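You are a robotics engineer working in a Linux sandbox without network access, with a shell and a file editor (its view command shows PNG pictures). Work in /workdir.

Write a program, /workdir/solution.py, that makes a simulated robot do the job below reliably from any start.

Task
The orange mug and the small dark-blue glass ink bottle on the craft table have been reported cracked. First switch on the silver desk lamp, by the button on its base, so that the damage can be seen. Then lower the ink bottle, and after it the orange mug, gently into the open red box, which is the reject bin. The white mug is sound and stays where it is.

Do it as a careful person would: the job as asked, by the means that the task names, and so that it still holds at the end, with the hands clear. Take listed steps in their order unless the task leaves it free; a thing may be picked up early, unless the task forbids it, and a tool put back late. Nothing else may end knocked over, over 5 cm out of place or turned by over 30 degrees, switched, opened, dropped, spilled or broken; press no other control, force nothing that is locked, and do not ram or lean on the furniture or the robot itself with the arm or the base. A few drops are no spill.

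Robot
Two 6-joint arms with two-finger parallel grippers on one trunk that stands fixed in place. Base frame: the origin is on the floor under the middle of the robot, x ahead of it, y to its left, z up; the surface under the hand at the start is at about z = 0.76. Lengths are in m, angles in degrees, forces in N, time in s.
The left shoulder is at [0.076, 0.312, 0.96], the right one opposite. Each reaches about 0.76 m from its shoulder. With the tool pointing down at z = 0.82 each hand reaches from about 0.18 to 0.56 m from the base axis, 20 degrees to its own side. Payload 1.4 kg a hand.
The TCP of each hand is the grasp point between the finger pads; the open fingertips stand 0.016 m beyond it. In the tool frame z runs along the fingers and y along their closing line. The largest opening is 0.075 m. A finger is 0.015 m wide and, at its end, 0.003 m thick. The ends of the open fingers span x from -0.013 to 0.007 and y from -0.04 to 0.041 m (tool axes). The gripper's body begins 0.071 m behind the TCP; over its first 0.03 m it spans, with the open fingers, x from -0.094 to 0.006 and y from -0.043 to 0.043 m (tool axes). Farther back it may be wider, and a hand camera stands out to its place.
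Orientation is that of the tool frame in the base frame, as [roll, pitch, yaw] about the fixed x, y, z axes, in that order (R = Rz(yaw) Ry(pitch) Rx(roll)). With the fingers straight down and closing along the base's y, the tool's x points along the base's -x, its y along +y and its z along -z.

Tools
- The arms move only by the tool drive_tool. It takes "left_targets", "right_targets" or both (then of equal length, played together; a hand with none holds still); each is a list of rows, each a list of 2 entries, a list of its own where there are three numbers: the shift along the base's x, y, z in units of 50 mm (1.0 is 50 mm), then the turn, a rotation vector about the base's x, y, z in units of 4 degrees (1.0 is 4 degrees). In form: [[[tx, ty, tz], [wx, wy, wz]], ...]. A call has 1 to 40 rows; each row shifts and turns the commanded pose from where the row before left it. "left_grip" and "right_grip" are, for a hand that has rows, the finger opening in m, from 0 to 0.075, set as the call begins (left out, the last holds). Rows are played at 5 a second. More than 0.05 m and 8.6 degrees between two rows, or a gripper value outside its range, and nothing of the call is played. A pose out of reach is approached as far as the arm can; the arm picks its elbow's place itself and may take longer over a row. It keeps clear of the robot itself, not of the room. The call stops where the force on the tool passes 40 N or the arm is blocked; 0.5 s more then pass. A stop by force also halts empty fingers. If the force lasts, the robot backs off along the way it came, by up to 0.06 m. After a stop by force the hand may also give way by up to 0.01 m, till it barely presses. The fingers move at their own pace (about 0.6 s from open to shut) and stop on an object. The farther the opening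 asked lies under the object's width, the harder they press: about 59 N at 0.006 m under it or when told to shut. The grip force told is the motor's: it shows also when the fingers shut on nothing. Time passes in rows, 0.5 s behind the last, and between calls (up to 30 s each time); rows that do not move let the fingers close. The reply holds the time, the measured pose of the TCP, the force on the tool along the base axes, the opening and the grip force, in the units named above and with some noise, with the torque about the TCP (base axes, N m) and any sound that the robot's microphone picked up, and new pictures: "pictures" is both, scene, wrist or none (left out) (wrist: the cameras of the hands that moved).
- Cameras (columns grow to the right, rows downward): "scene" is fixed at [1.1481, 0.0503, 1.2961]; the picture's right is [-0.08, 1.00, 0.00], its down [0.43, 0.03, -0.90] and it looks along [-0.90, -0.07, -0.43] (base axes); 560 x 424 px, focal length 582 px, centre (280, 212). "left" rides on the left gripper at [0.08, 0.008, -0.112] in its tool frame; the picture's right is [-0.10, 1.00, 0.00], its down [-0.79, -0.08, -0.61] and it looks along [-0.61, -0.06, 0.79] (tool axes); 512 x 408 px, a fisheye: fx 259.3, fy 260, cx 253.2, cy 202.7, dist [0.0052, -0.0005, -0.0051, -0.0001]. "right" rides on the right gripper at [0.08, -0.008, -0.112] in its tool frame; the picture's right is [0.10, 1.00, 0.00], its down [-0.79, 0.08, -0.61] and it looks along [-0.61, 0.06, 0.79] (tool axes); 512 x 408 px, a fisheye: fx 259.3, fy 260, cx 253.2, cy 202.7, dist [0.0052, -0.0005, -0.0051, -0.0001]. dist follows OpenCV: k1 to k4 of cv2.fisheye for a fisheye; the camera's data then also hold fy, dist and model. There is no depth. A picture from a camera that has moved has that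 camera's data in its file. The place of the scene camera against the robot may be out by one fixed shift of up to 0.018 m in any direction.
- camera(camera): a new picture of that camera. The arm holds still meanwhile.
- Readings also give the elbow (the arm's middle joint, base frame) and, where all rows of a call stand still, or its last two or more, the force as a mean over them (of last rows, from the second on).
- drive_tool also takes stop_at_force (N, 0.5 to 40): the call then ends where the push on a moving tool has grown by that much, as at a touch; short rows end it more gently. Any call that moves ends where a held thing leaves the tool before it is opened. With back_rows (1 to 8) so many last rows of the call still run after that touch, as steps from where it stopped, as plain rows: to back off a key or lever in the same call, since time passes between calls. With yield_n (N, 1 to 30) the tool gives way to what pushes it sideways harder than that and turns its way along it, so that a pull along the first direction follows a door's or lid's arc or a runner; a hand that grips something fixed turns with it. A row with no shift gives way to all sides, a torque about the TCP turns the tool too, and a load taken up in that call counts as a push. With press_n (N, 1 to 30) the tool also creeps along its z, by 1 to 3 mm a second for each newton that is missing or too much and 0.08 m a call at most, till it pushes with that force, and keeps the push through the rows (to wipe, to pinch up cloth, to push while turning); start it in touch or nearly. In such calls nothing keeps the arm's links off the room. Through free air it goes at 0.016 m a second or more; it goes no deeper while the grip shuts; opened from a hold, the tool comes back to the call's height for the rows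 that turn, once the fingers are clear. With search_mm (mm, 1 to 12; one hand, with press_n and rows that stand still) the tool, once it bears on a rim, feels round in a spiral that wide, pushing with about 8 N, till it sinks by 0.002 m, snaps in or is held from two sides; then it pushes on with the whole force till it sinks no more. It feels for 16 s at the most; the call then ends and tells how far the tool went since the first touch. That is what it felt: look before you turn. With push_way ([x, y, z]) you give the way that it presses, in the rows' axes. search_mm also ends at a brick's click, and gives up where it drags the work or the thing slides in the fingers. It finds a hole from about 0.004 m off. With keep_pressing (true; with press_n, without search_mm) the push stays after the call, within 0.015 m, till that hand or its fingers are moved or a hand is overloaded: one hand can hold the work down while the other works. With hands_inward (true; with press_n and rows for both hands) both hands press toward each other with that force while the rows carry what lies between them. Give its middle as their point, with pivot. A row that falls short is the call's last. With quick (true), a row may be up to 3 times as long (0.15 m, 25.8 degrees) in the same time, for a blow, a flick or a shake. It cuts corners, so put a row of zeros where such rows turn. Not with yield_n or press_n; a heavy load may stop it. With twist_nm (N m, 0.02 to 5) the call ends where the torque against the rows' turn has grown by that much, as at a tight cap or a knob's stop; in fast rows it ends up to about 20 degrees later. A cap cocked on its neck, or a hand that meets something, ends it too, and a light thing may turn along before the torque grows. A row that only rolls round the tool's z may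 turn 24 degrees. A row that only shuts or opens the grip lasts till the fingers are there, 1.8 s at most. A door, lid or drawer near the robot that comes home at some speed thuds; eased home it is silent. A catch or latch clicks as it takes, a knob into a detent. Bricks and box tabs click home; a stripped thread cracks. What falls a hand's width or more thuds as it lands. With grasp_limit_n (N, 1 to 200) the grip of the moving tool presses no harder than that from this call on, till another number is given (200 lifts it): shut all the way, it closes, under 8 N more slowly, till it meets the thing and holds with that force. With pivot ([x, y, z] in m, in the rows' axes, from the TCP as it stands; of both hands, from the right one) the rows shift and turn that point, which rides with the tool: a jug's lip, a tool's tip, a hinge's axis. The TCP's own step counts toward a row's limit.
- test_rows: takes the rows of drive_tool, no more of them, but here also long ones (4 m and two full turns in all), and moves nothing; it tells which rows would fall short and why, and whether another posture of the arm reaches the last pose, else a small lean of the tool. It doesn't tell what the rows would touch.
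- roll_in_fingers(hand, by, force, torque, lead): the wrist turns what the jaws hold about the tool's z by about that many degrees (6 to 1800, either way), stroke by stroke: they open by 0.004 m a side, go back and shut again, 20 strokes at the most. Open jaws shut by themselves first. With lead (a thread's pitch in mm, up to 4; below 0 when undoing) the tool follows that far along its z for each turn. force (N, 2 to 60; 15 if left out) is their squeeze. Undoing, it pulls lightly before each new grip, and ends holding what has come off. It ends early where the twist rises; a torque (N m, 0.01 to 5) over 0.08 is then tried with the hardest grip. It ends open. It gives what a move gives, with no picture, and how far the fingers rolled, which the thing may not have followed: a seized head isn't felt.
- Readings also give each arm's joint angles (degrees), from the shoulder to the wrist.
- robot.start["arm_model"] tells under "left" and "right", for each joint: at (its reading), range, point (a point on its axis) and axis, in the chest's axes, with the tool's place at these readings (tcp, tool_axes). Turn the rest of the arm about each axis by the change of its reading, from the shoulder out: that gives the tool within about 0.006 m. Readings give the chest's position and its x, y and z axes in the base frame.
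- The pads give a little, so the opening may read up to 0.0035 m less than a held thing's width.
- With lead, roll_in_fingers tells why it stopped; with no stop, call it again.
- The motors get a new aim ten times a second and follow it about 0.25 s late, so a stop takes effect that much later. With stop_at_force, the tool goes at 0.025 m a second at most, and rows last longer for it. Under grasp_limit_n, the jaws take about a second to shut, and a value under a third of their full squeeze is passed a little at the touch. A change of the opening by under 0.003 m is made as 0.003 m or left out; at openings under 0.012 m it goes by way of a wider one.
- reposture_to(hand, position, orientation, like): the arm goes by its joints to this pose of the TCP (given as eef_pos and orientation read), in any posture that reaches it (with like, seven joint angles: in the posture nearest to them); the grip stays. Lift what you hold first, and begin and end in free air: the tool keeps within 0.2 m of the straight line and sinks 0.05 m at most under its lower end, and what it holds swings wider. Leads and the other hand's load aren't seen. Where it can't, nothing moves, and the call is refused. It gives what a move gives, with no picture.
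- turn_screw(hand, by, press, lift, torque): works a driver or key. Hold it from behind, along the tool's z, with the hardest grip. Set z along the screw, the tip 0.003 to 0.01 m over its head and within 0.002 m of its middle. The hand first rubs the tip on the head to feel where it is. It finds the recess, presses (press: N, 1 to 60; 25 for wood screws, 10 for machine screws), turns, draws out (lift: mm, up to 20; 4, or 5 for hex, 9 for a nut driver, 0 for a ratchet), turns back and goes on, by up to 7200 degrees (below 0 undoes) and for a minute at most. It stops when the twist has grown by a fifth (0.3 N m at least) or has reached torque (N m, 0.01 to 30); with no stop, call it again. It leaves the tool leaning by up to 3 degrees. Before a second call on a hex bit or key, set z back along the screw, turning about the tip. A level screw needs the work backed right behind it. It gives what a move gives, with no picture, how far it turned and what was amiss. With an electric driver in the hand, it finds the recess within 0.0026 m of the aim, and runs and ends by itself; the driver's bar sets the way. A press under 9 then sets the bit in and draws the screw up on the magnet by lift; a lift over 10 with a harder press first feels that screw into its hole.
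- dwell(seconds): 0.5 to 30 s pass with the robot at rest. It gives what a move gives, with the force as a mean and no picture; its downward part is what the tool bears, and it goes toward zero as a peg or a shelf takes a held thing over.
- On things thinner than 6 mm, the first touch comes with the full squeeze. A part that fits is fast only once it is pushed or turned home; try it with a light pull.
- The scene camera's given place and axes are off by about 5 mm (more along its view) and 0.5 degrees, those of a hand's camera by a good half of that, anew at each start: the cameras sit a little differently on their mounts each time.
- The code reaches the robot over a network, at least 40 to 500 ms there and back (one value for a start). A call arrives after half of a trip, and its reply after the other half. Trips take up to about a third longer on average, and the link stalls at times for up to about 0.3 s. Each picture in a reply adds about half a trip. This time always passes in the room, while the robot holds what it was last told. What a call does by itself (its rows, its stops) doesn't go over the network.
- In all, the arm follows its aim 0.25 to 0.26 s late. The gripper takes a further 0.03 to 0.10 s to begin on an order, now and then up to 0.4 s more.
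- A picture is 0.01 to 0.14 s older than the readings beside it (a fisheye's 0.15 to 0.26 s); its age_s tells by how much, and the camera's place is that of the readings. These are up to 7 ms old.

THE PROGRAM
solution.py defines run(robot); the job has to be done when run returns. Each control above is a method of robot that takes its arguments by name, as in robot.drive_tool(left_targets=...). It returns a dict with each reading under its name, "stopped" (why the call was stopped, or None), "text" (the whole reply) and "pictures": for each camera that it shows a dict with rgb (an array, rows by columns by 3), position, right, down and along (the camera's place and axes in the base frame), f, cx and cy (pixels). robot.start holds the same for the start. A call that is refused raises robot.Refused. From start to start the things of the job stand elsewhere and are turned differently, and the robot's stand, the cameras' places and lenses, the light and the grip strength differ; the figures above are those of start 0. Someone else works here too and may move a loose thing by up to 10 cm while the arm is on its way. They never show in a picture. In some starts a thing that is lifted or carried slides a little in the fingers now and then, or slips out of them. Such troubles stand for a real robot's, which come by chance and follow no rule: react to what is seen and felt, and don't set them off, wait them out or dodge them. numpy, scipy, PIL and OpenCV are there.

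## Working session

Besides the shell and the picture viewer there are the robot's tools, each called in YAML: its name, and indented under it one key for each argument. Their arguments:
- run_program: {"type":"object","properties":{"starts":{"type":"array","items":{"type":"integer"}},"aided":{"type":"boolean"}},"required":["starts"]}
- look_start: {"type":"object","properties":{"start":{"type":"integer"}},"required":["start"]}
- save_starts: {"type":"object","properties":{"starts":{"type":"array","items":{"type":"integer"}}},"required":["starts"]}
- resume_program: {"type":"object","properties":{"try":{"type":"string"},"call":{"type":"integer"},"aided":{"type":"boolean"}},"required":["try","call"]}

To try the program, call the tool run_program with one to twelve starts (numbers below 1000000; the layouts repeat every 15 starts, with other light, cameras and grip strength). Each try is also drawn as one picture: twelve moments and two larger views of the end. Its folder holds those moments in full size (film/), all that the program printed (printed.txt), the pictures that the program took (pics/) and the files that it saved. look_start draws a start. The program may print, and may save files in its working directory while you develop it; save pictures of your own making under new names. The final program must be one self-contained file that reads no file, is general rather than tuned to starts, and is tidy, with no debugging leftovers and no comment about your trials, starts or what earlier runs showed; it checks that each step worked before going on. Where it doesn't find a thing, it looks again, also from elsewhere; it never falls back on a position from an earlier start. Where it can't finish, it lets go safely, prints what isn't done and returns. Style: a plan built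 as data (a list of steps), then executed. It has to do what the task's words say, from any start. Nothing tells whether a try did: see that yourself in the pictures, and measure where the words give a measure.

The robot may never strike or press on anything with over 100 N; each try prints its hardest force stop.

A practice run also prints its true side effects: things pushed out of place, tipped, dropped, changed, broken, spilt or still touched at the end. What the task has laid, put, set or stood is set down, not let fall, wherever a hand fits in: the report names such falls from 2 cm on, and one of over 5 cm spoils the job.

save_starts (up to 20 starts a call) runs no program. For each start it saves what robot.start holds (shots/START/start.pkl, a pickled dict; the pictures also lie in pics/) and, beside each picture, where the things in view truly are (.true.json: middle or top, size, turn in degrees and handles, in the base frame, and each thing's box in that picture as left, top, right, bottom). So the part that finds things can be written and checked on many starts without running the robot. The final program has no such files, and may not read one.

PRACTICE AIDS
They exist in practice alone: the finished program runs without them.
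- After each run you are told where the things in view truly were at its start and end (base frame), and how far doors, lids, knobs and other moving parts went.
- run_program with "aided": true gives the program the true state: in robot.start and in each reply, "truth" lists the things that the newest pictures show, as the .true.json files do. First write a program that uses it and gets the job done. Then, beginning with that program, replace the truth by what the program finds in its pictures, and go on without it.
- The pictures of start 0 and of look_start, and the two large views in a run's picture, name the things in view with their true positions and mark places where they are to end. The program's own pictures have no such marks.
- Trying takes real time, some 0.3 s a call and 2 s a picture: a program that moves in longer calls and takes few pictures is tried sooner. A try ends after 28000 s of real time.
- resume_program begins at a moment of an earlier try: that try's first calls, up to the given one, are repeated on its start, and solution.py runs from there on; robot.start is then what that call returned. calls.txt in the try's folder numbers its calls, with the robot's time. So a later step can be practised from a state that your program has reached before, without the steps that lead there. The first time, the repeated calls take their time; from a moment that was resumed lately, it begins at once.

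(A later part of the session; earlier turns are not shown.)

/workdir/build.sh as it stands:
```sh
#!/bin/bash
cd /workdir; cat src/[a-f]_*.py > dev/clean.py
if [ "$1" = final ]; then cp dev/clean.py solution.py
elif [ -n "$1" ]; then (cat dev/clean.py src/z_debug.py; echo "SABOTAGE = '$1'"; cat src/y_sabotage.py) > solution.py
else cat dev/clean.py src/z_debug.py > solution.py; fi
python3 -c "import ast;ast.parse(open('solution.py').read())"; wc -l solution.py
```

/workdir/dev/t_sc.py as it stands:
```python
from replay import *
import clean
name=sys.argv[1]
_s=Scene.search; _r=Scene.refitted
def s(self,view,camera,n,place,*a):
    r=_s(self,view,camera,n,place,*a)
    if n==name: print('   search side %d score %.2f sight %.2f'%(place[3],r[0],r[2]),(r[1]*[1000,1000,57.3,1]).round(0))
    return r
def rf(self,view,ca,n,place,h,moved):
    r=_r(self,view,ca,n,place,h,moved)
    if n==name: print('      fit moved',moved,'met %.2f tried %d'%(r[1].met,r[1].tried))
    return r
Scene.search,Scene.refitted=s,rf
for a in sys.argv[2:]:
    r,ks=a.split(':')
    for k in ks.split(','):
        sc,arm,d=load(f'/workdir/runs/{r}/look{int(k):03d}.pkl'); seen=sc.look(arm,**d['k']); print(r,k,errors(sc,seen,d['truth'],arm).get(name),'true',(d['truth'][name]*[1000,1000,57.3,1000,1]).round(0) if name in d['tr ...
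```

```bash
cd /workdir && sed -n '/tilt_bottle/,$p' runs/036_start388/log.txt | grep "LOOK\|Trouble\|plan\|descend\|slip" | sed 's/ off \[[^]]*\] [0-9.]*deg//; s/ q3 [0-9]* sag \[[^]]*\]//; s/ err \[[^]]*\] \[[^]]*\]//; s/ [0-9.]*s$//' | cut -c1-160 | head -62
```

```text
#37 t=71.1 r report_slip<drive<_d at [0.367 0.008 0.902]  gap 0.0 sq 34.0 F [-0.3, 0.4, -0.5]  
Trouble (lower the ink bottle into the red box): the bottle slipped out of the fingers
#39   LOOK r box(6,1,1) TRULYMOVED bottle [ 39. -50.] -47deg
#41   LOOK r box(7,1,2) mug(5,3,0)
#43   LOOK r box(7,1,2) mug(5,3,4)
#45   LOOK r box(7,1,2) mug(5,3,0)
#47   LOOK r box(7,1,2) mug(5,3,4)
#49   LOOK r box(7,1,2)
#51   LOOK r box(7,1,2) mug(5,3,0)
#53   LOOK r box(8,1,1) mug(5,3,0)
#55   LOOK r box(7,1,2) mug(5,3,0)
#57   LOOK r box(8,1,2) mug(5,4,0)
Trouble (lower the ink bottle into the red box): cannot find the bottle
#59   LOOK r box(7,1,2)
#61   LOOK r bottle(10,-4,-0)TILT91.0LIES[419. -44. -42.] box(7,1,2) mug(5,3,0)
      plan [ 0.405 -0.031  0.782] heading -42 lean 38 room -9
      plan [ 0.414 -0.048  0.791] heading 48 lean 18 room -1
      plan [ 0.437 -0.062  0.793] heading -42 lean 12 room -2
      plan [ 0.414 -0.048  0.791] heading 48 lean 18 room -1
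#63   LOOK r box(7,1,2) mug(5,3,0)
      plan [ 0.405 -0.031  0.782] heading -43 lean 38 room -9
      plan [ 0.414 -0.048  0.791] heading 47 lean 18 room -1
      plan [ 0.437 -0.062  0.793] heading -43 lean 12 room -2
      plan [ 0.414 -0.048  0.791] heading 47 lean 18 room -1
#65   LOOK r box(7,1,2) mug(5,3,0)
      plan [ 0.414 -0.048  0.791] heading 47 lean 18 room -1
#69   LOOK r box(8,5,1)TILT12.0 mug(5,3,0) TRULYMOVED box [16. 15.] -1deg TRULYMOVED bottle [ 6. 10.] 17deg
      plan [ 0.415 -0.048  0.792] heading 47 lean 14 room -1
#70 t=138.4 r move<descend<_descend at [ 0.42  -0.043  0.836] gap 0.0749 sq 0.0 F [-1.9, -0.5, 4.9]  
#71 t=140.2 r move<descend<_descend at [ 0.419 -0.042  0.834] gap 0.0749 sq 0.0 F [-4.7, -3.6, 5.2]  
#72 t=142.1 r move<descend<_descend at [ 0.422 -0.036  0.828] gap 0.0749 sq 0.1 F [-4.0, -3.1, 6.5]  
Trouble (lower the ink bottle into the red box): something is in the way of the right hand
#76   LOOK r bottle(13,4,-0)TILT90.0LIES[426. -20. -20.] box(10,2,1) TRULYMOVED box [21.  7.] 13deg TRULYMOVED bottle [-2.  6.] 1deg
      plan [ 0.408 -0.013  0.782] heading -20 lean 38 room -6
      plan [ 0.423 -0.027  0.79 ] heading 70 lean 30 room -13
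      plan [ 0.448 -0.029  0.791] heading -20 lean 25 room -23
      plan [ 0.408 -0.013  0.782] heading -20 lean 38 room -6
#78   LOOK r bottle(-1,14,-0)TILT90.0LIES[ 412.  -10. -171.] box(10,0,1) mug(4,2,2)
      plan [ 0.416 -0.009  0.783] heading 9 lean 26 room -2
      plan [ 0.414 -0.018  0.789] heading 99 lean 38 room -23
      plan [ 0.375 -0.016  0.791] heading 9 lean 27 room 3
      plan [ 0.375 -0.016  0.791] heading 9 lean 27 room 3
#80   LOOK r box(9,1,1) mug(4,1,2)
Trouble (lower the ink bottle into the red box): the bottle is not where it was
#83   LOOK r bottle(11,2,0)TILT90.0LIES[424. -22. -20.] box(9,1,1)
      plan [ 0.406 -0.015  0.782] heading -20 lean 38 room -4
      plan [ 0.421 -0.029  0.79 ] heading 70 lean 30 room -11
      plan [ 0.447 -0.031  0.792] heading -20 lean 22 room -21
      plan [ 0.406 -0.015  0.782] heading -20 lean 38 room -4
#85   LOOK r bottle(-2,14,-0)TILT90.0LIES[ 411.  -10. -170.] box(10,1,2) mug(4,2,2)
      plan [ 0.415 -0.009  0.783] heading 10 lean 26 room -1
      plan [ 0.413 -0.018  0.789] heading 100 lean 38 room -23
      plan [ 0.374 -0.016  0.791] heading 10 lean 27 room 3
      plan [ 0.374 -0.016  0.791] heading 10 lean 27 room 3
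#87   LOOK r box(9,1,1) mug(4,2,2)
Trouble (lower the ink bottle into the red box): the bottle is not where it was
#90   LOOK r bottle(11,3,0)TILT90.0LIES[424. -21. -19.] box(10,1,2)
      plan [ 0.406 -0.015  0.782] heading -19 lean 38 room -4
      plan [ 0.421 -0.028  0.79 ] heading 71 lean 30 room -11
      plan [ 0.447 -0.031  0.792] heading -19 lean 22 room -21
      plan [ 0.406 -0.015  0.782] heading -19 lean 38 room -4
#92   LOOK r bottle(-1,14,-0)TILT90.0LIES[ 412.  -10. -168.] box(10,1,2) mug(4,2,2)
```

```bash
cd /workdir && sed -n '/Done: lower the ink/,$p' runs/036_start380/log.txt | grep "LOOK\|Trouble\|slip\|SABOT\|swing\|grip<" | sed 's/ off \[[^]]*\] [0-9.]*deg//; s/ q3 [0-9]* sag \[[^]]*\]//; s/ err \[[^]]*\] \[[^]]*\]//; s/ [0-9.]*s$//' | cut -c1-170 | head -24
```

```text
#57   LOOK r box(3,4,1) mug(2,6,0)
#59   LOOK r box(4,4,1) mug(2,6,0)
#62   LOOK r mug(2,6,0)
#63 t=104.4 r grip<_g<take at [ 0.451 -0.044  0.835]  gap 0.0062 sq 52.9 F [-0.8, -0.7, 1.5]  
#69 t=115.2 r report_slip<drive<_d at [ 0.447 -0.048  0.954]  gap 0.0 sq 40.9 F [0.0, 0.4, 0.0]  
Trouble (lower the orange mug into the red box): the mug slipped out of the fingers
#71   LOOK r bottle(5,4,0) box(3,4,1) mug(-6,-6,-88)TILT89.0LIES[ 493. -113.  -44.] TRULYMOVED mug [ 60. -87.] 44deg
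#73   LOOK r bottle(5,3,0) box(4,5,1) mug(-8,-8,-88)TILT89.0LIES[ 491. -115.  -44.]
#75   LOOK r bottle(4,3,0) box(4,5,1) mug(-8,-8,-88)TILT89.0LIES[ 491. -115.  -44.]
#78   LOOK r box(4,5,1) mug(-8,-8,-88)TILT89.0LIES[ 491. -115.  -44.]
#83   LOOK r box(4,5,1) mug(-8,-8,-88)TILT89.0LIES[ 491. -115.  -44.]
#84 t=140.2 r grip<_g<take at [ 0.507 -0.133  0.802]  gap 0.0711 sq 6.1 F [-2.1, -0.8, 1.2]  
#88 t=150.5 r swing_upright<_stand<pick_up at [ 0.499 -0.136  0.866]  gap 0.0702 sq 4.7 F [0.7, -0.4, -5.3] foot 21.8 
#89 t=152.3 r grip<_g<swing_upright at [ 0.5   -0.136  0.867]  gap 0.0699 sq 20.3 F [2.6, 1.6, -3.8] foot 22.8 
#91   LOOK r box(4,5,1) HELD mug [ 1. 13.  1.] tilt 9/11.0 in tool [13.  1. 89.]
#94   LOOK r bottle(4,4,-0) box(4,4,0) HELD mug [ 3. -2.  4.] tilt 2/4.0 in tool [13.  1. 89.]
#96   LOOK r bottle(4,5,0) box(4,4,0) HELD mug [4. 1. 3.] tilt 1/3.0 in tool [13.  1. 89.]
SABOTAGE drop mug tilt [ 3. -7.  0.] height 0.089
#102 t=186.2 r report_slip<drive<_d at [ 0.329 -0.153  1.018]  gap 0.0 sq 0.1 F [-0.7, -0.3, -1.6]  
Trouble (lower the orange mug into the red box): the mug slipped out of the fingers
#104   LOOK r bottle(5,3,-0) box(5,3,0) mug(11,-11,18)TILT51.0 TRULYMOVED mug [-52.   4.] -14deg
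#106   LOOK r bottle(5,3,0) box(5,3,0) mug(17,16,-174)TILT51.0LIES[ 282. -124.  317.]
#108   LOOK r bottle(-6,12,-0) mug(-6,-4,-123)TILT51.0LIES[ 259. -144.  368.]
#110   LOOK r bottle(6,2,0) box(5,3,0)
```

```bash
cd /workdir && ./build.sh final >/dev/null; cd dev && OMP_NUM_THREADS=1 python3 replay.py 036_start388:41,51,61,63,69,78 | cut -c1-200; OMP_NUM_THREADS=1 python3 t_sc.py bottle 036_start388:41,51,61,63,78 | cut -c1-120; grep "^#6[6-9] " ../runs/036_start388/log.txt | cut -c1-170
```

```text
036_start388 41 {'box': (7, 1, 2), 'mug': (5, 3, 0)}
036_start388 51 {'box': (7, 1, 2), 'mug': (5, 3, 0)}
036_start388 61 {'bottle': (10, -4, 0, 'LIES', -42), 'box': (7, 1, 2), 'mug': (5, 3, 0)}
036_start388 63 {'box': (7, 1, 2), 'mug': (5, 3, 0)}
036_start388 69 {'box': (8, 5, 1), 'mug': (5, 3, 0)}
036_start388 78 {'bottle': (-1, 14, 0, 'LIES', -171), 'box': (10, 0, 1), 'mug': (4, 2, 2)}
   search side 0 score 0.34 sight 1.00 [384. -32.   6.   0.]
   search side 3 score 0.68 sight 0.48 [411. -50. -24.   3.]
   search side 0 score 0.35 sight 1.00 [382. -32.   6.   0.]
   search side 3 score 0.71 sight 0.60 [415. -45. -39.   3.]
036_start388 41 None true [ 409.  -40. -137.  751.   91.]
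   search side 0 score 0.38 sight 1.00 [378. -30.   6.   0.]
   search side 3 score 0.74 sight 0.59 [415. -44. -39.   3.]
036_start388 51 None true [ 409.  -40. -137.  751.   91.]
   search side 0 score 0.37 sight 1.00 [378. -29.   6.   0.]
   search side 3 score 0.70 sight 0.64 [415. -44. -39.   3.]
      fit moved True met 0.76 tried 38
036_start388 61 (10, -4, 0, 'LIES', -42) true [ 409.  -40. -137.  751.   91.]
   search side 3 score 0.37 sight 0.51 [ 421.  -29. -223.    3.]
   search side 0 score 0.25 sight 0.32 [390. -44. -43.   0.]
   search side 3 score 0.37 sight 0.47 [ 418.  -30. -223.    3.]
   search side 0 score 0.26 sight 0.32 [390. -44. -43.   0.]
   search side 3 score 0.39 sight 0.47 [ 419.  -31. -223.    3.]
036_start388 63 None true [ 409.  -40. -137.  751.   91.]
   search side 3 score 0.74 sight 1.00 [ 409.   -7. -170.    3.]
      fit moved True met 0.44 tried 108
   search side 0 score 0.63 sight 1.00 [373. -18. -20.   0.]
      fit moved True met 0.30 tried 134
   search side 3 score 0.74 sight 1.00 [ 408.   -9. -185.    3.]
      fit moved True met 0.40 tried 110
036_start388 78 (-1, 14, 0, 'LIES', -171) true [ 413.  -24. -119.  752.   90.]
#66 t=130.7 r move<settle<home_in at [ 0.419 -0.045  0.856] off [ 4.6  3.  14.3] 1.4deg gap 0.0749 sq 0.0 F [-4.9, -2.9, 5.5] q3 95 sag [ 0.1  0.2 -0.2]  
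#67 t=132.7 r move<settle<home_in at [ 0.421 -0.041  0.855] off [ 6.7  7.8 13.5] 2.8deg gap 0.0749 sq 0.1 F [-0.1, 1.5, 7.9] q3 95 sag [ 0.4  0.5 -0.5]  
#68 t=134.7 r move<settle<home_in at [ 0.422 -0.038  0.854] off [ 8.  10.6 12.6] 3.5deg gap 0.0749 sq 0.1 F [-0.8, 2.3, 7.4] q3 96 sag [ 0.7  0.7 -0.3]  
#69   LOOK r err [-3.1  1.   1.6] [ 8. -4. -4.] box(8,5,1)TILT12.0 mug(5,3,0) TRULYMOVED box [16. 15.] -1deg TRULYMOVED bottle [ 6. 10.] 17deg 0.8s
```

View /workdir/dev/g.png

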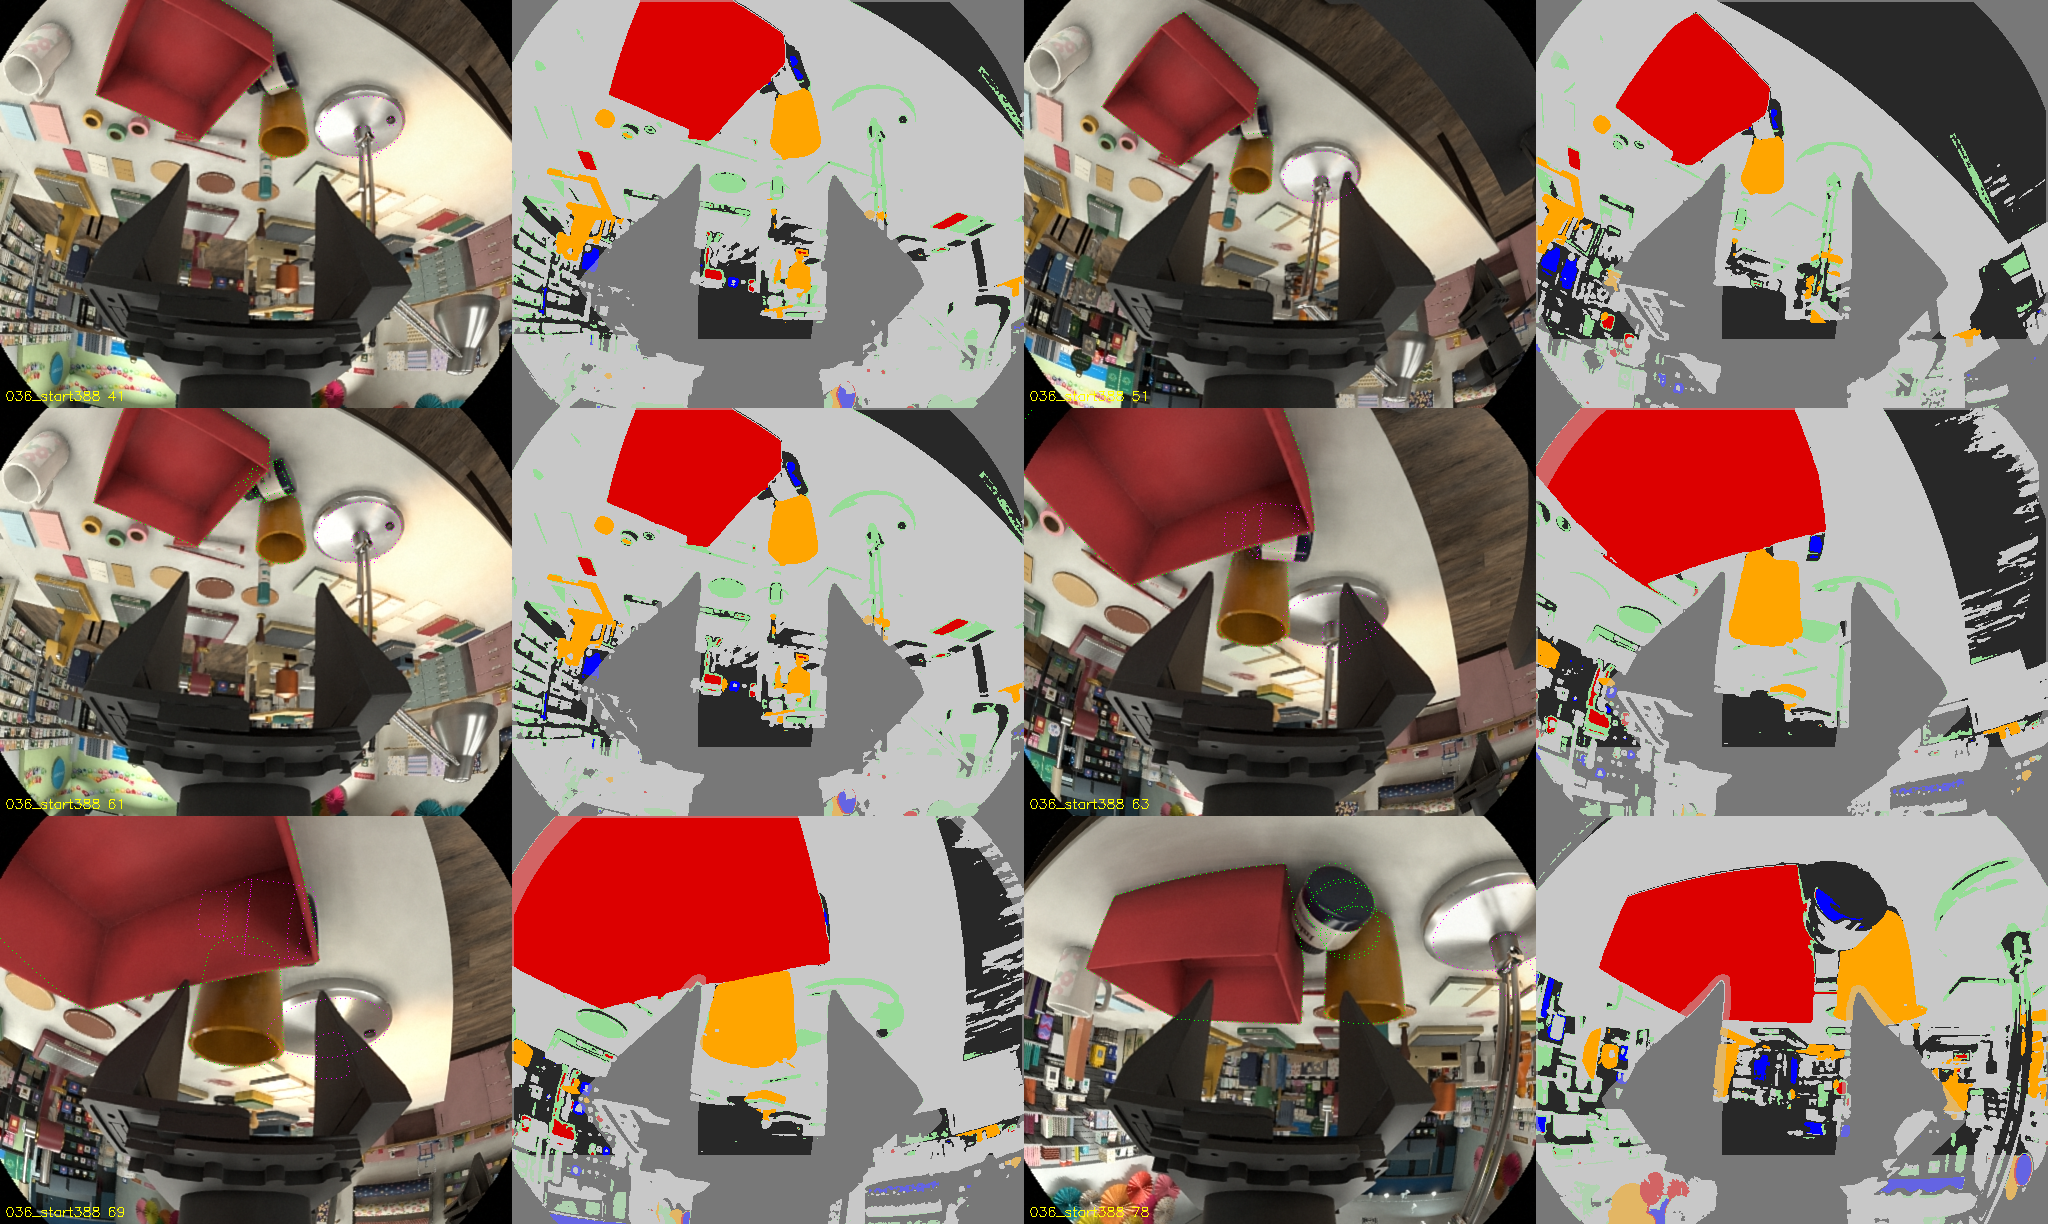

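```bash
cd /workdir && wc -l src/*.py && cat src/a_geometry.py src/b_view.py
```

```text
  151 src/a_geometry.py
  217 src/b_view.py
  214 src/c_arm.py
  312 src/d_scene.py
  196 src/e_plan.py
  395 src/f_job.py
   27 src/x_exp.py
   80 src/y_sabotage.py
   74 src/z_debug.py
 1666 total
"""Switch the desk lamp on, then lower the ink bottle and the orange mug into the red box.

The left hand presses the lamp's button and the right hand carries. Things are found by fitting
their shapes to the hand cameras' pictures; the same fit tells how far each hand truly is from its
readings. Poses are chosen for reach and clearance, and each step is checked before the next.
Lengths are in metres, angles in radians.
"""
from collections import namedtuple
from copy import deepcopy

import cv2
import numpy as np
from scipy.ndimage import gaussian_filter1d, map_coordinates
from scipy.spatial.transform import Rotation

DEG = np.pi / 180
UP = np.array([0.0, 0.0, 1.0])
TABLE = 0.76
OPEN = 0.075

BOX_HALF, BOX_HEIGHT, BOX_WALL = 0.085, 0.08, 0.004
MUG_RADIUS, MUG_HEIGHT = 0.035, 0.09
BOTTLE_RADIUS, BOTTLE_HEIGHT = 0.0255, 0.07
BUTTON = np.array([0.056, 0.0, 0.025])  # middle of its top; the lamp's x points to the button
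FINGERTIP = np.array([0.004, 0.0, 0.016])  # the corner that leads when the tool leans


class Trouble(Exception):
    """A step cannot be carried on as begun."""


# ---------------------------------------------------------------- geometry

class Pose(namedtuple("Pose", "axes origin")):
    """A rigid pose, or an array of them."""

    def __matmul__(self, other):
        return Pose(self.axes @ other.axes, self.point(other.origin))

    def point(self, local):
        return (self.axes @ np.asarray(local, float)[..., None])[..., 0] + self.origin

    def points(self, local):
        return local @ np.swapaxes(self.axes, -1, -2) + self.origin[..., None, :]

    def inverse(self):
        back = np.swapaxes(self.axes, -1, -2)
        return Pose(back, -(back @ self.origin[..., None])[..., 0])

    def shifted(self, shift):
        return Pose(self.axes, self.origin + shift)

    def moved(self, step):
        """Turned about its origin by step[:3] and shifted by step[3:]."""
        return Pose(turn(step[:3]) @ self.axes, self.origin + step[3:])

    def step_to(self, other):
        angle = Rotation.from_matrix(other.axes @ self.axes.T).as_rotvec()
        return np.r_[angle, other.origin - self.origin]

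    def pick(self, index):
        return Pose(self.axes[index], self.origin[index])


def stack(poses):
    return Pose(*map(np.array, zip(*poses)))


def extent(step):
    """The length of a step, with its turn counted a third of a metre out."""
    return max(np.linalg.norm(step[3:]), np.linalg.norm(step[:3]) / 3)


def turn(vector):
    return Rotation.from_rotvec(vector).as_matrix()


def yawed(angle):
    return turn(np.multiply.outer(angle, UP))


def unit(vectors):
    return vectors / (np.linalg.norm(vectors, axis=-1, keepdims=True) + 1e-12)


def wrapped(angle):
    return (angle + np.pi) % (2 * np.pi) - np.pi


def bearing(vector):
    return np.arctan2(vector[..., 1], vector[..., 0])


def tool_axes(heading, lean):
    """Fingers down, leaning toward the heading, with a level closing line."""
    return yawed(heading) @ turn(np.multiply.outer(lean, [0, -1, 0])) @ np.diag([-1.0, 1.0, -1.0])


def heading_of(tool):
    return bearing(np.cross(tool.axes[..., 1], UP))


def grid(*ranges):
    return np.stack(np.meshgrid(*ranges, indexing="ij"), -1).reshape(-1, len(ranges))


def lathe(*rings, sides=32):
    """Points on level circles, each given as (radius, height)."""
    a = np.arange(sides) * 2 * np.pi / sides
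    return np.vstack([np.c_[r * np.cos(a), r * np.sin(a), np.full(sides, z)] for r, z in rings])


def rod(start, end, radius):
    ball = radius * lathe((0.5, -0.87), (0.87, -0.5), (1, 0), (0.87, 0.5), (0.5, 0.87), sides=12)
    return np.vstack([ball + start, ball + end])


def finger(side, gap, levels, across=2):
    """Points round a finger's cross-sections at the given tool z."""
    far = np.interp(levels, [-0.055, -0.04, -0.02, 0.016], [-0.096, -0.064, -0.04, -0.008])
    thick = np.interp(levels, [-0.06, -0.03, 0.0, 0.016], [0.027, 0.015, 0.0055, 0.0023])
    face = gap / 2 + 0.0005
    return np.vstack([grid(np.linspace(x, 0.0068, across), [side * face, side * (face + t)], [z])
                      for x, t, z in zip(far, thick, levels)])


# Each thing is a stack of convex parts, lowest first, with the colour class that marks them.
SHAPES = {
    "box": [("red", grid([-BOX_HALF, BOX_HALF], [-BOX_HALF, BOX_HALF], [0, BOX_HEIGHT]))],
    "mug": [("orange", lathe((0.0305, 0), (0.0333, 0.003), (MUG_RADIUS, 0.089), (0.034, MUG_HEIGHT)))],
    "bottle": [("dark", lathe((0.023, 0), (BOTTLE_RADIUS, 0.002), (BOTTLE_RADIUS, 0.008))),
               (None, lathe((BOTTLE_RADIUS, 0.008), (BOTTLE_RADIUS, 0.04))),
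               ("dark", lathe((BOTTLE_RADIUS, 0.04), (BOTTLE_RADIUS, 0.042), (0.0135, 0.055))),
               ("dark", lathe((0.0155, 0.055), (0.0155, BOTTLE_HEIGHT)))],
    "lamp": [("metal", lathe((0.0775, 0.018), sides=64)),
             ("spot", lathe((0.0075, -0.0065), (0.0075, 0)) + BUTTON),
             (None, lathe((0.017, 0.025), (0.02, 0.07)))],
}
HANDLE = np.array([[0.035, 0, 0.025], [0.0575, 0, 0.025], [0.067, 0, 0.036],
                   [0.067, 0, 0.064], [0.0575, 0, 0.075], [0.035, 0, 0.075]])
COVERS = dict(SHAPES, mug=SHAPES["mug"] + [(None, rod(a, b, 0.0055)) for a, b in zip(HANDLE, HANDLE[1:])])
HEIGHTS = {"box": BOX_HEIGHT, "mug": MUG_HEIGHT, "bottle": BOTTLE_HEIGHT, "lamp": 0.04}
LYING_RADII = {"mug": 0.034, "bottle": BOTTLE_RADIUS}


def posture(name, side):
    """A thing's pose over the spot below it. It stands (side 0), or it lies along the spot's x with
    any handle so many sixteenths of a turn from straight down, to the left or (below 0) the right."""
    if not side:
        return Pose(np.eye(3), np.zeros(3))
    return Pose(turn([0, 90 * DEG, 0]) @ yawed(side * np.pi / 8), np.array([-HEIGHTS[name] / 2, 0, LYING_RADII[name]]))


# ---------------------------------------------------------------- one picture

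Fit = namedtuple("Fit", "state spread met tried")


def disc(radius):
    return cv2.getStructuringElement(cv2.MORPH_ELLIPSE, (2 * radius + 1, 2 * radius + 1))


def sample(image, pixels):
    return map_coordinates(image, [pixels[..., 1], pixels[..., 0]], order=1)


def blobs(mask):
    """Middle, area and bounding size of a mask's patches, largest first."""
    _, _, stats, middles = cv2.connectedComponentsWithStats(mask.astype(np.uint8))
    order = np.argsort(-stats[1:, 4]) + 1
    return [(middles[k], stats[k, 4], stats[k, 2:4]) for k in order if stats[k, 4] >= 10]


def camera_pose(picture):
    axes = np.array([picture["right"], picture["down"], picture["along"]], float).T
    return Pose(Rotation.from_matrix(axes).as_matrix(), np.array(picture["position"], float))


class View:
    """A hand camera's picture. All points and poses here are in the camera's frame."""

    def __init__(self, picture, tool, gap):
        self.focal = np.array([picture["f"], picture.get("fy", picture["f"])])
        self.centre = np.array([picture["cx"], picture["cy"]])
        self.bend = np.r_[np.asarray(picture["dist"])[::-1], 1.0]
        self.rgb = np.asarray(picture["rgb"], np.float32)
        self.size = self.rgb.shape[:2]
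        self.blind = self.hand_mask(tool, gap)
        self.classify(camera_pose(picture).inverse())

    def project(self, points):
        off = np.hypot(points[..., 0], points[..., 1]) + 1e-9
        angle = np.arctan2(off, points[..., 2])
        scale = angle * np.polyval(self.bend, np.minimum(angle, 1.5) ** 2) / off
        return self.centre + self.focal * points[..., :2] * scale[..., None]

    def ray(self, pixel):
        flat = (pixel - self.centre) / self.focal
        angle = bent = np.linalg.norm(flat)
        for _ in range(4):
            angle = bent / np.polyval(self.bend, angle ** 2)
        return np.r_[np.sin(angle) * unit(flat), np.cos(angle)]

    def hand_mask(self, tool, gap):
        """The pixels taken up by the hand or lying outside the lens's circle."""
        parts = [(None, finger(side, gap, levels)) for side in (-1, 1)
                 for levels in ([0.016, 0.0], [0.0, -0.03], [-0.03, -0.07])]
        blind = self.cover(parts, tool, 5)
        v, u = np.indices(self.size)
        blind |= v > self.project(tool.point([-0.09, 0, -0.04]))[1]
        blind |= np.hypot(u - self.centre[0], v - self.centre[1]) > 1.05 * self.focal[0]
        blind[:2] = blind[:, :2] = blind[:, -2:] = True
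        return blind

    def classify(self, base):
        """Sort the pixels by colour, with the table top as the white."""
        spots = self.project(base.points(grid(np.arange(0.2, 0.7, 0.01), np.arange(-0.5, 0.4, 0.01), [TABLE])))
        spots = spots[sample((~self.blind).astype(np.float32), spots) > 0.99].astype(int)
        colours = self.rgb[spots[:, 1], spots[:, 0]] if len(spots) > 30 else self.rgb[~self.blind]
        level = colours.min(axis=1)
        colours = colours[level >= 0.6 * np.percentile(level, 90)]
        warmth = colours[:, 0] / (colours[:, 2] + 1)
        white = np.median(colours[warmth <= np.percentile(warmth, 60)], axis=0)
        self.colour = cv2.GaussianBlur(self.rgb, (0, 0), 0.7) / white.astype(np.float32)
        self.grey = self.colour.mean(axis=2)
        log = np.log(self.colour + 0.03)
        redness, yellowness = log[..., 0] - log[..., 1], log[..., 1] - log[..., 2]
        red = (redness > 0.6) & (yellowness < 0.45 * redness) & (yellowness > -0.25)
        orange = (yellowness > 0.55) & (redness > 0.15) & (redness < 1.1 * yellowness) & ~red
        depth, apart = (cv2.distanceTransform(m.astype(np.uint8), cv2.DIST_L2, 3) for m in (orange, ~orange))
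        orange |= (yellowness > 0.2) & (redness > 0.13) & ~red & (apart < 4 + 0.5 * depth.max())  # its sheen
        blue = (self.grey < 0.45) & (yellowness < -0.25)
        dark = blue | (self.grey < 0.45) & (np.abs(redness) < 0.35) & (yellowness < 0.3)
        around = cv2.morphologyEx(self.grey, cv2.MORPH_CLOSE, np.ones((33, 33), np.uint8))
        self.dip = np.where(red | orange, 1, self.grey / (around + 0.001))
        masks = {"red": red, "orange": orange, "cool": ~red & ~orange, "dark": dark, "blue": blue,
                 "spot": self.dip < 0.6}
        self.masks = {name: mask.astype(np.float32) for name, mask in masks.items()}

    def outline(self, points):
        """Evenly spaced points along the visible outline of a convex part."""
        ahead = unit(points.mean(axis=0))
        depth = points @ ahead
        if depth.min() < 0.005 or ahead[2] < -0.1:
            return np.zeros((0, 3))
        across = unit(np.cross(ahead, [0.01, 1.0, 0.0]))
        flat = points @ np.c_[across, np.cross(ahead, across)] / depth[:, None]
        corners = cv2.convexHull(flat.astype(np.float32), returnPoints=False)[:, 0]
        ring = points[np.r_[corners, corners[0]]]
        run = np.r_[0, np.cumsum(np.linalg.norm(np.diff(unit(ring), axis=0), axis=1))]
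        marks = np.linspace(0, run[-1], max(12, int(run[-1] * self.focal[0] / 2.5)), endpoint=False)
        return np.column_stack([np.interp(marks, run, ring[:, k]) for k in range(3)])

    def paint(self, parts, pose):
        """A picture of the parts' numbers (from 1), and each part's outline."""
        numbers = np.zeros(self.size, np.uint8)
        outlines = [self.outline(pose.points(points)) for _, points in parts]
        from_below = pose.inverse().origin[2] < 0.02
        for k in range(len(parts))[::-1 if from_below else 1]:
            if len(outlines[k]):
                corners = np.round(self.project(outlines[k]) * 16).astype(np.int32)
                cv2.fillPoly(numbers, [corners], k + 1, shift=4)
        return numbers, outlines

    def framed(self, parts, pose):
        """The share of a shape's points that lie within the picture."""
        pixels = self.project(pose.points(np.vstack([points for _, points in parts])))
        return np.mean(np.all((pixels > 0) & (pixels < self.size[::-1]), axis=1))

    def cover(self, parts, pose, margin=3):
        return cv2.dilate(self.paint(parts, pose)[0], disc(margin)) > 0

    def ring_support(self, rings, hidden):
        """How well the picture's edges run along each closed ring of points (up to 1)."""
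        pixels = self.project(rings)
        tangents = unit(np.roll(pixels, -1, -2) - np.roll(pixels, 1, -2))
        down, right = (sample(g, pixels) for g in np.gradient(cv2.GaussianBlur(self.grey, (0, 0), 1.0)))
        across = np.abs(right * tangents[..., 1] - down * tangents[..., 0])
        along = np.abs(right * tangents[..., 0] + down * tangents[..., 1])
        clear = sample((~hidden).astype(np.float32), pixels)
        support = (np.tanh(across / 0.03) - np.tanh(along / 0.03)) * clear
        return support.sum(axis=-1) / np.maximum(clear.sum(axis=-1), 0.7 * clear.shape[-1])

    def match(self, parts, pose, hidden, reach):
        """Slide a shape over the picture: how well it fits at best (up to 1), the pixel shift
        there, and the share of it that is in sight."""
        colour = next(c for c, _ in parts[::-1] if c)
        numbers = self.paint(parts, pose)[0]
        marked = np.array([False] + [c == colour for c, _ in parts])[numbers]
        area = np.count_nonzero(numbers)
        if area < 20:
            return 0.0, np.zeros(2), 0.0
        near = cv2.dilate(numbers, disc(int(np.clip(0.12 * area ** 0.5, 3, 10))))
        x, y, w, h = cv2.boundingRect(near)
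        inner = marked[y:y + h, x:x + w].astype(np.float32)
        outer = (near[y:y + h, x:x + w] > 0) - inner

        def overlap(image, template):
            window = np.pad(image, reach)[y:y + h + 2 * reach, x:x + w + 2 * reach]
            return cv2.matchTemplate(window, template, cv2.TM_CCORR)

        known = (~hidden).astype(np.float32)
        found = self.masks[colour] * known
        in_sight = overlap(known, inner)
        score = overlap(found, inner) / (np.maximum(in_sight, 0.4 * inner.sum()) + overlap(found, outer) + 1)
        row, column = np.unravel_index(score.argmax(), score.shape)
        return score[row, column], np.array([column, row], float) - reach, in_sight[row, column] / (inner.sum() + 1)

    def edges(self, parts, pose, hidden, reach):
        """Pair outline points (in the thing's frame) with the picture's edges beside them.
        Gives points, edge pixels and edge normals, and how many points were tried."""
        numbers, outlines = self.paint(parts, pose)
        numbers = np.pad(numbers, 1)
        colours = np.array([None] + [c for c, _ in parts])
        offsets = np.arange(-reach - 2.5, reach + 2.6, 0.5)
        pairs, tried = [np.zeros((0, 7))], 0

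        def number_at(pixels):
            u, v = np.clip(np.round(pixels).astype(int) + 1, 0, np.array(self.size[::-1]) + 1).T
            return numbers[v, u]

        for k, ((colour, _), ring) in enumerate(zip(parts, outlines)):
            if colour is None or not len(ring):
                continue
            pixels = self.project(ring)
            normals = unit(np.roll(pixels, -1, 0) - np.roll(pixels, 1, 0))[:, ::-1] * [1, -1]
            normals *= np.sign(np.sum(normals * (pixels - pixels.mean(axis=0))))
            keep = (number_at(pixels - 1.5 * normals) == k + 1) & (colours[number_at(pixels + 2.5 * normals)] != colour)
            lines = pixels[:, None] + offsets[:, None] * normals[:, None]
            clear = sample((~hidden).astype(np.float32), lines) > 0.99
            keep &= clear[:, len(offsets) // 2]
            tried += np.count_nonzero(keep)
            profile = np.stack([sample(self.colour[..., c], lines) for c in range(3)], -1)
            slope = np.linalg.norm(profile[:, 6:-4] - profile[:, 4:-6], axis=-1)
            worth = slope * (clear[:, :-10] & clear[:, 10:]) * np.exp(-0.5 * (offsets[5:-5] / reach) ** 2)
            if colour in self.masks:
                inside = sample(self.masks[colour], lines)
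                grey = profile.mean(axis=-1)
                brighter = (grey[:, 10:] > 1.4 * grey[:, :-10] + 0.04) & (colour in ("dark", "spot"))
                worth *= inside[:, 1:-9] * np.maximum(1 - inside[:, 10:], brighter)
            worth[:, 1:-1] *= (slope[:, 1:-1] >= slope[:, :-2]) & (slope[:, 1:-1] >= slope[:, 2:])
            best = worth[:, 1:-1].argmax(axis=1) + 1
            rows = np.arange(len(ring))
            before, peak, after = (slope[rows, best + d] for d in (-1, 0, 1))
            along = offsets[5:-5][best] + 0.25 * (after - before) / np.maximum(2 * peak - before - after, 1e-6)
            keep &= worth[rows, best] > 0.025
            pairs.append(np.c_[pose.inverse().points(ring), pixels + along[:, None] * normals, normals][keep])
        pairs = np.vstack(pairs)
        return pairs[:, :3], pairs[:, 3:5], pairs[:, 5:], tried

    def fit(self, prior, spread, pose_of, parts, hidden, reaches, guess=None):
        """Refine a state and its covariance so that a shape, placed by pose_of(state), lies on the
        picture's edges. Also gives the share of its outline that was met and how many points were tried."""
        state, information = prior if guess is None else guess, np.linalg.inv(spread)
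        for reach in reaches:
            points, pixels, normals, tried = self.edges(parts, pose_of(state), hidden, reach)

            def misses(x):
                return np.sum((self.project(pose_of(x).points(points)) - pixels) * normals, axis=1)

            for _ in range(2):
                miss = misses(state)
                slopes = np.column_stack([(misses(state + 1e-5 * e) - miss) / 1e-5 for e in np.eye(len(state))])
                weights = 30 / max(len(points), 30) / (1 + (3 * miss / reach) ** 2)
                normal = information + slopes.T @ (weights[:, None] * slopes)
                state = state - np.linalg.solve(normal, slopes.T @ (weights * miss) + information @ (state - prior))
        met = np.count_nonzero(np.abs(misses(state)) < 2.6)
        return Fit(state, np.linalg.inv(normal), met / max(tried, 10), tried)
```

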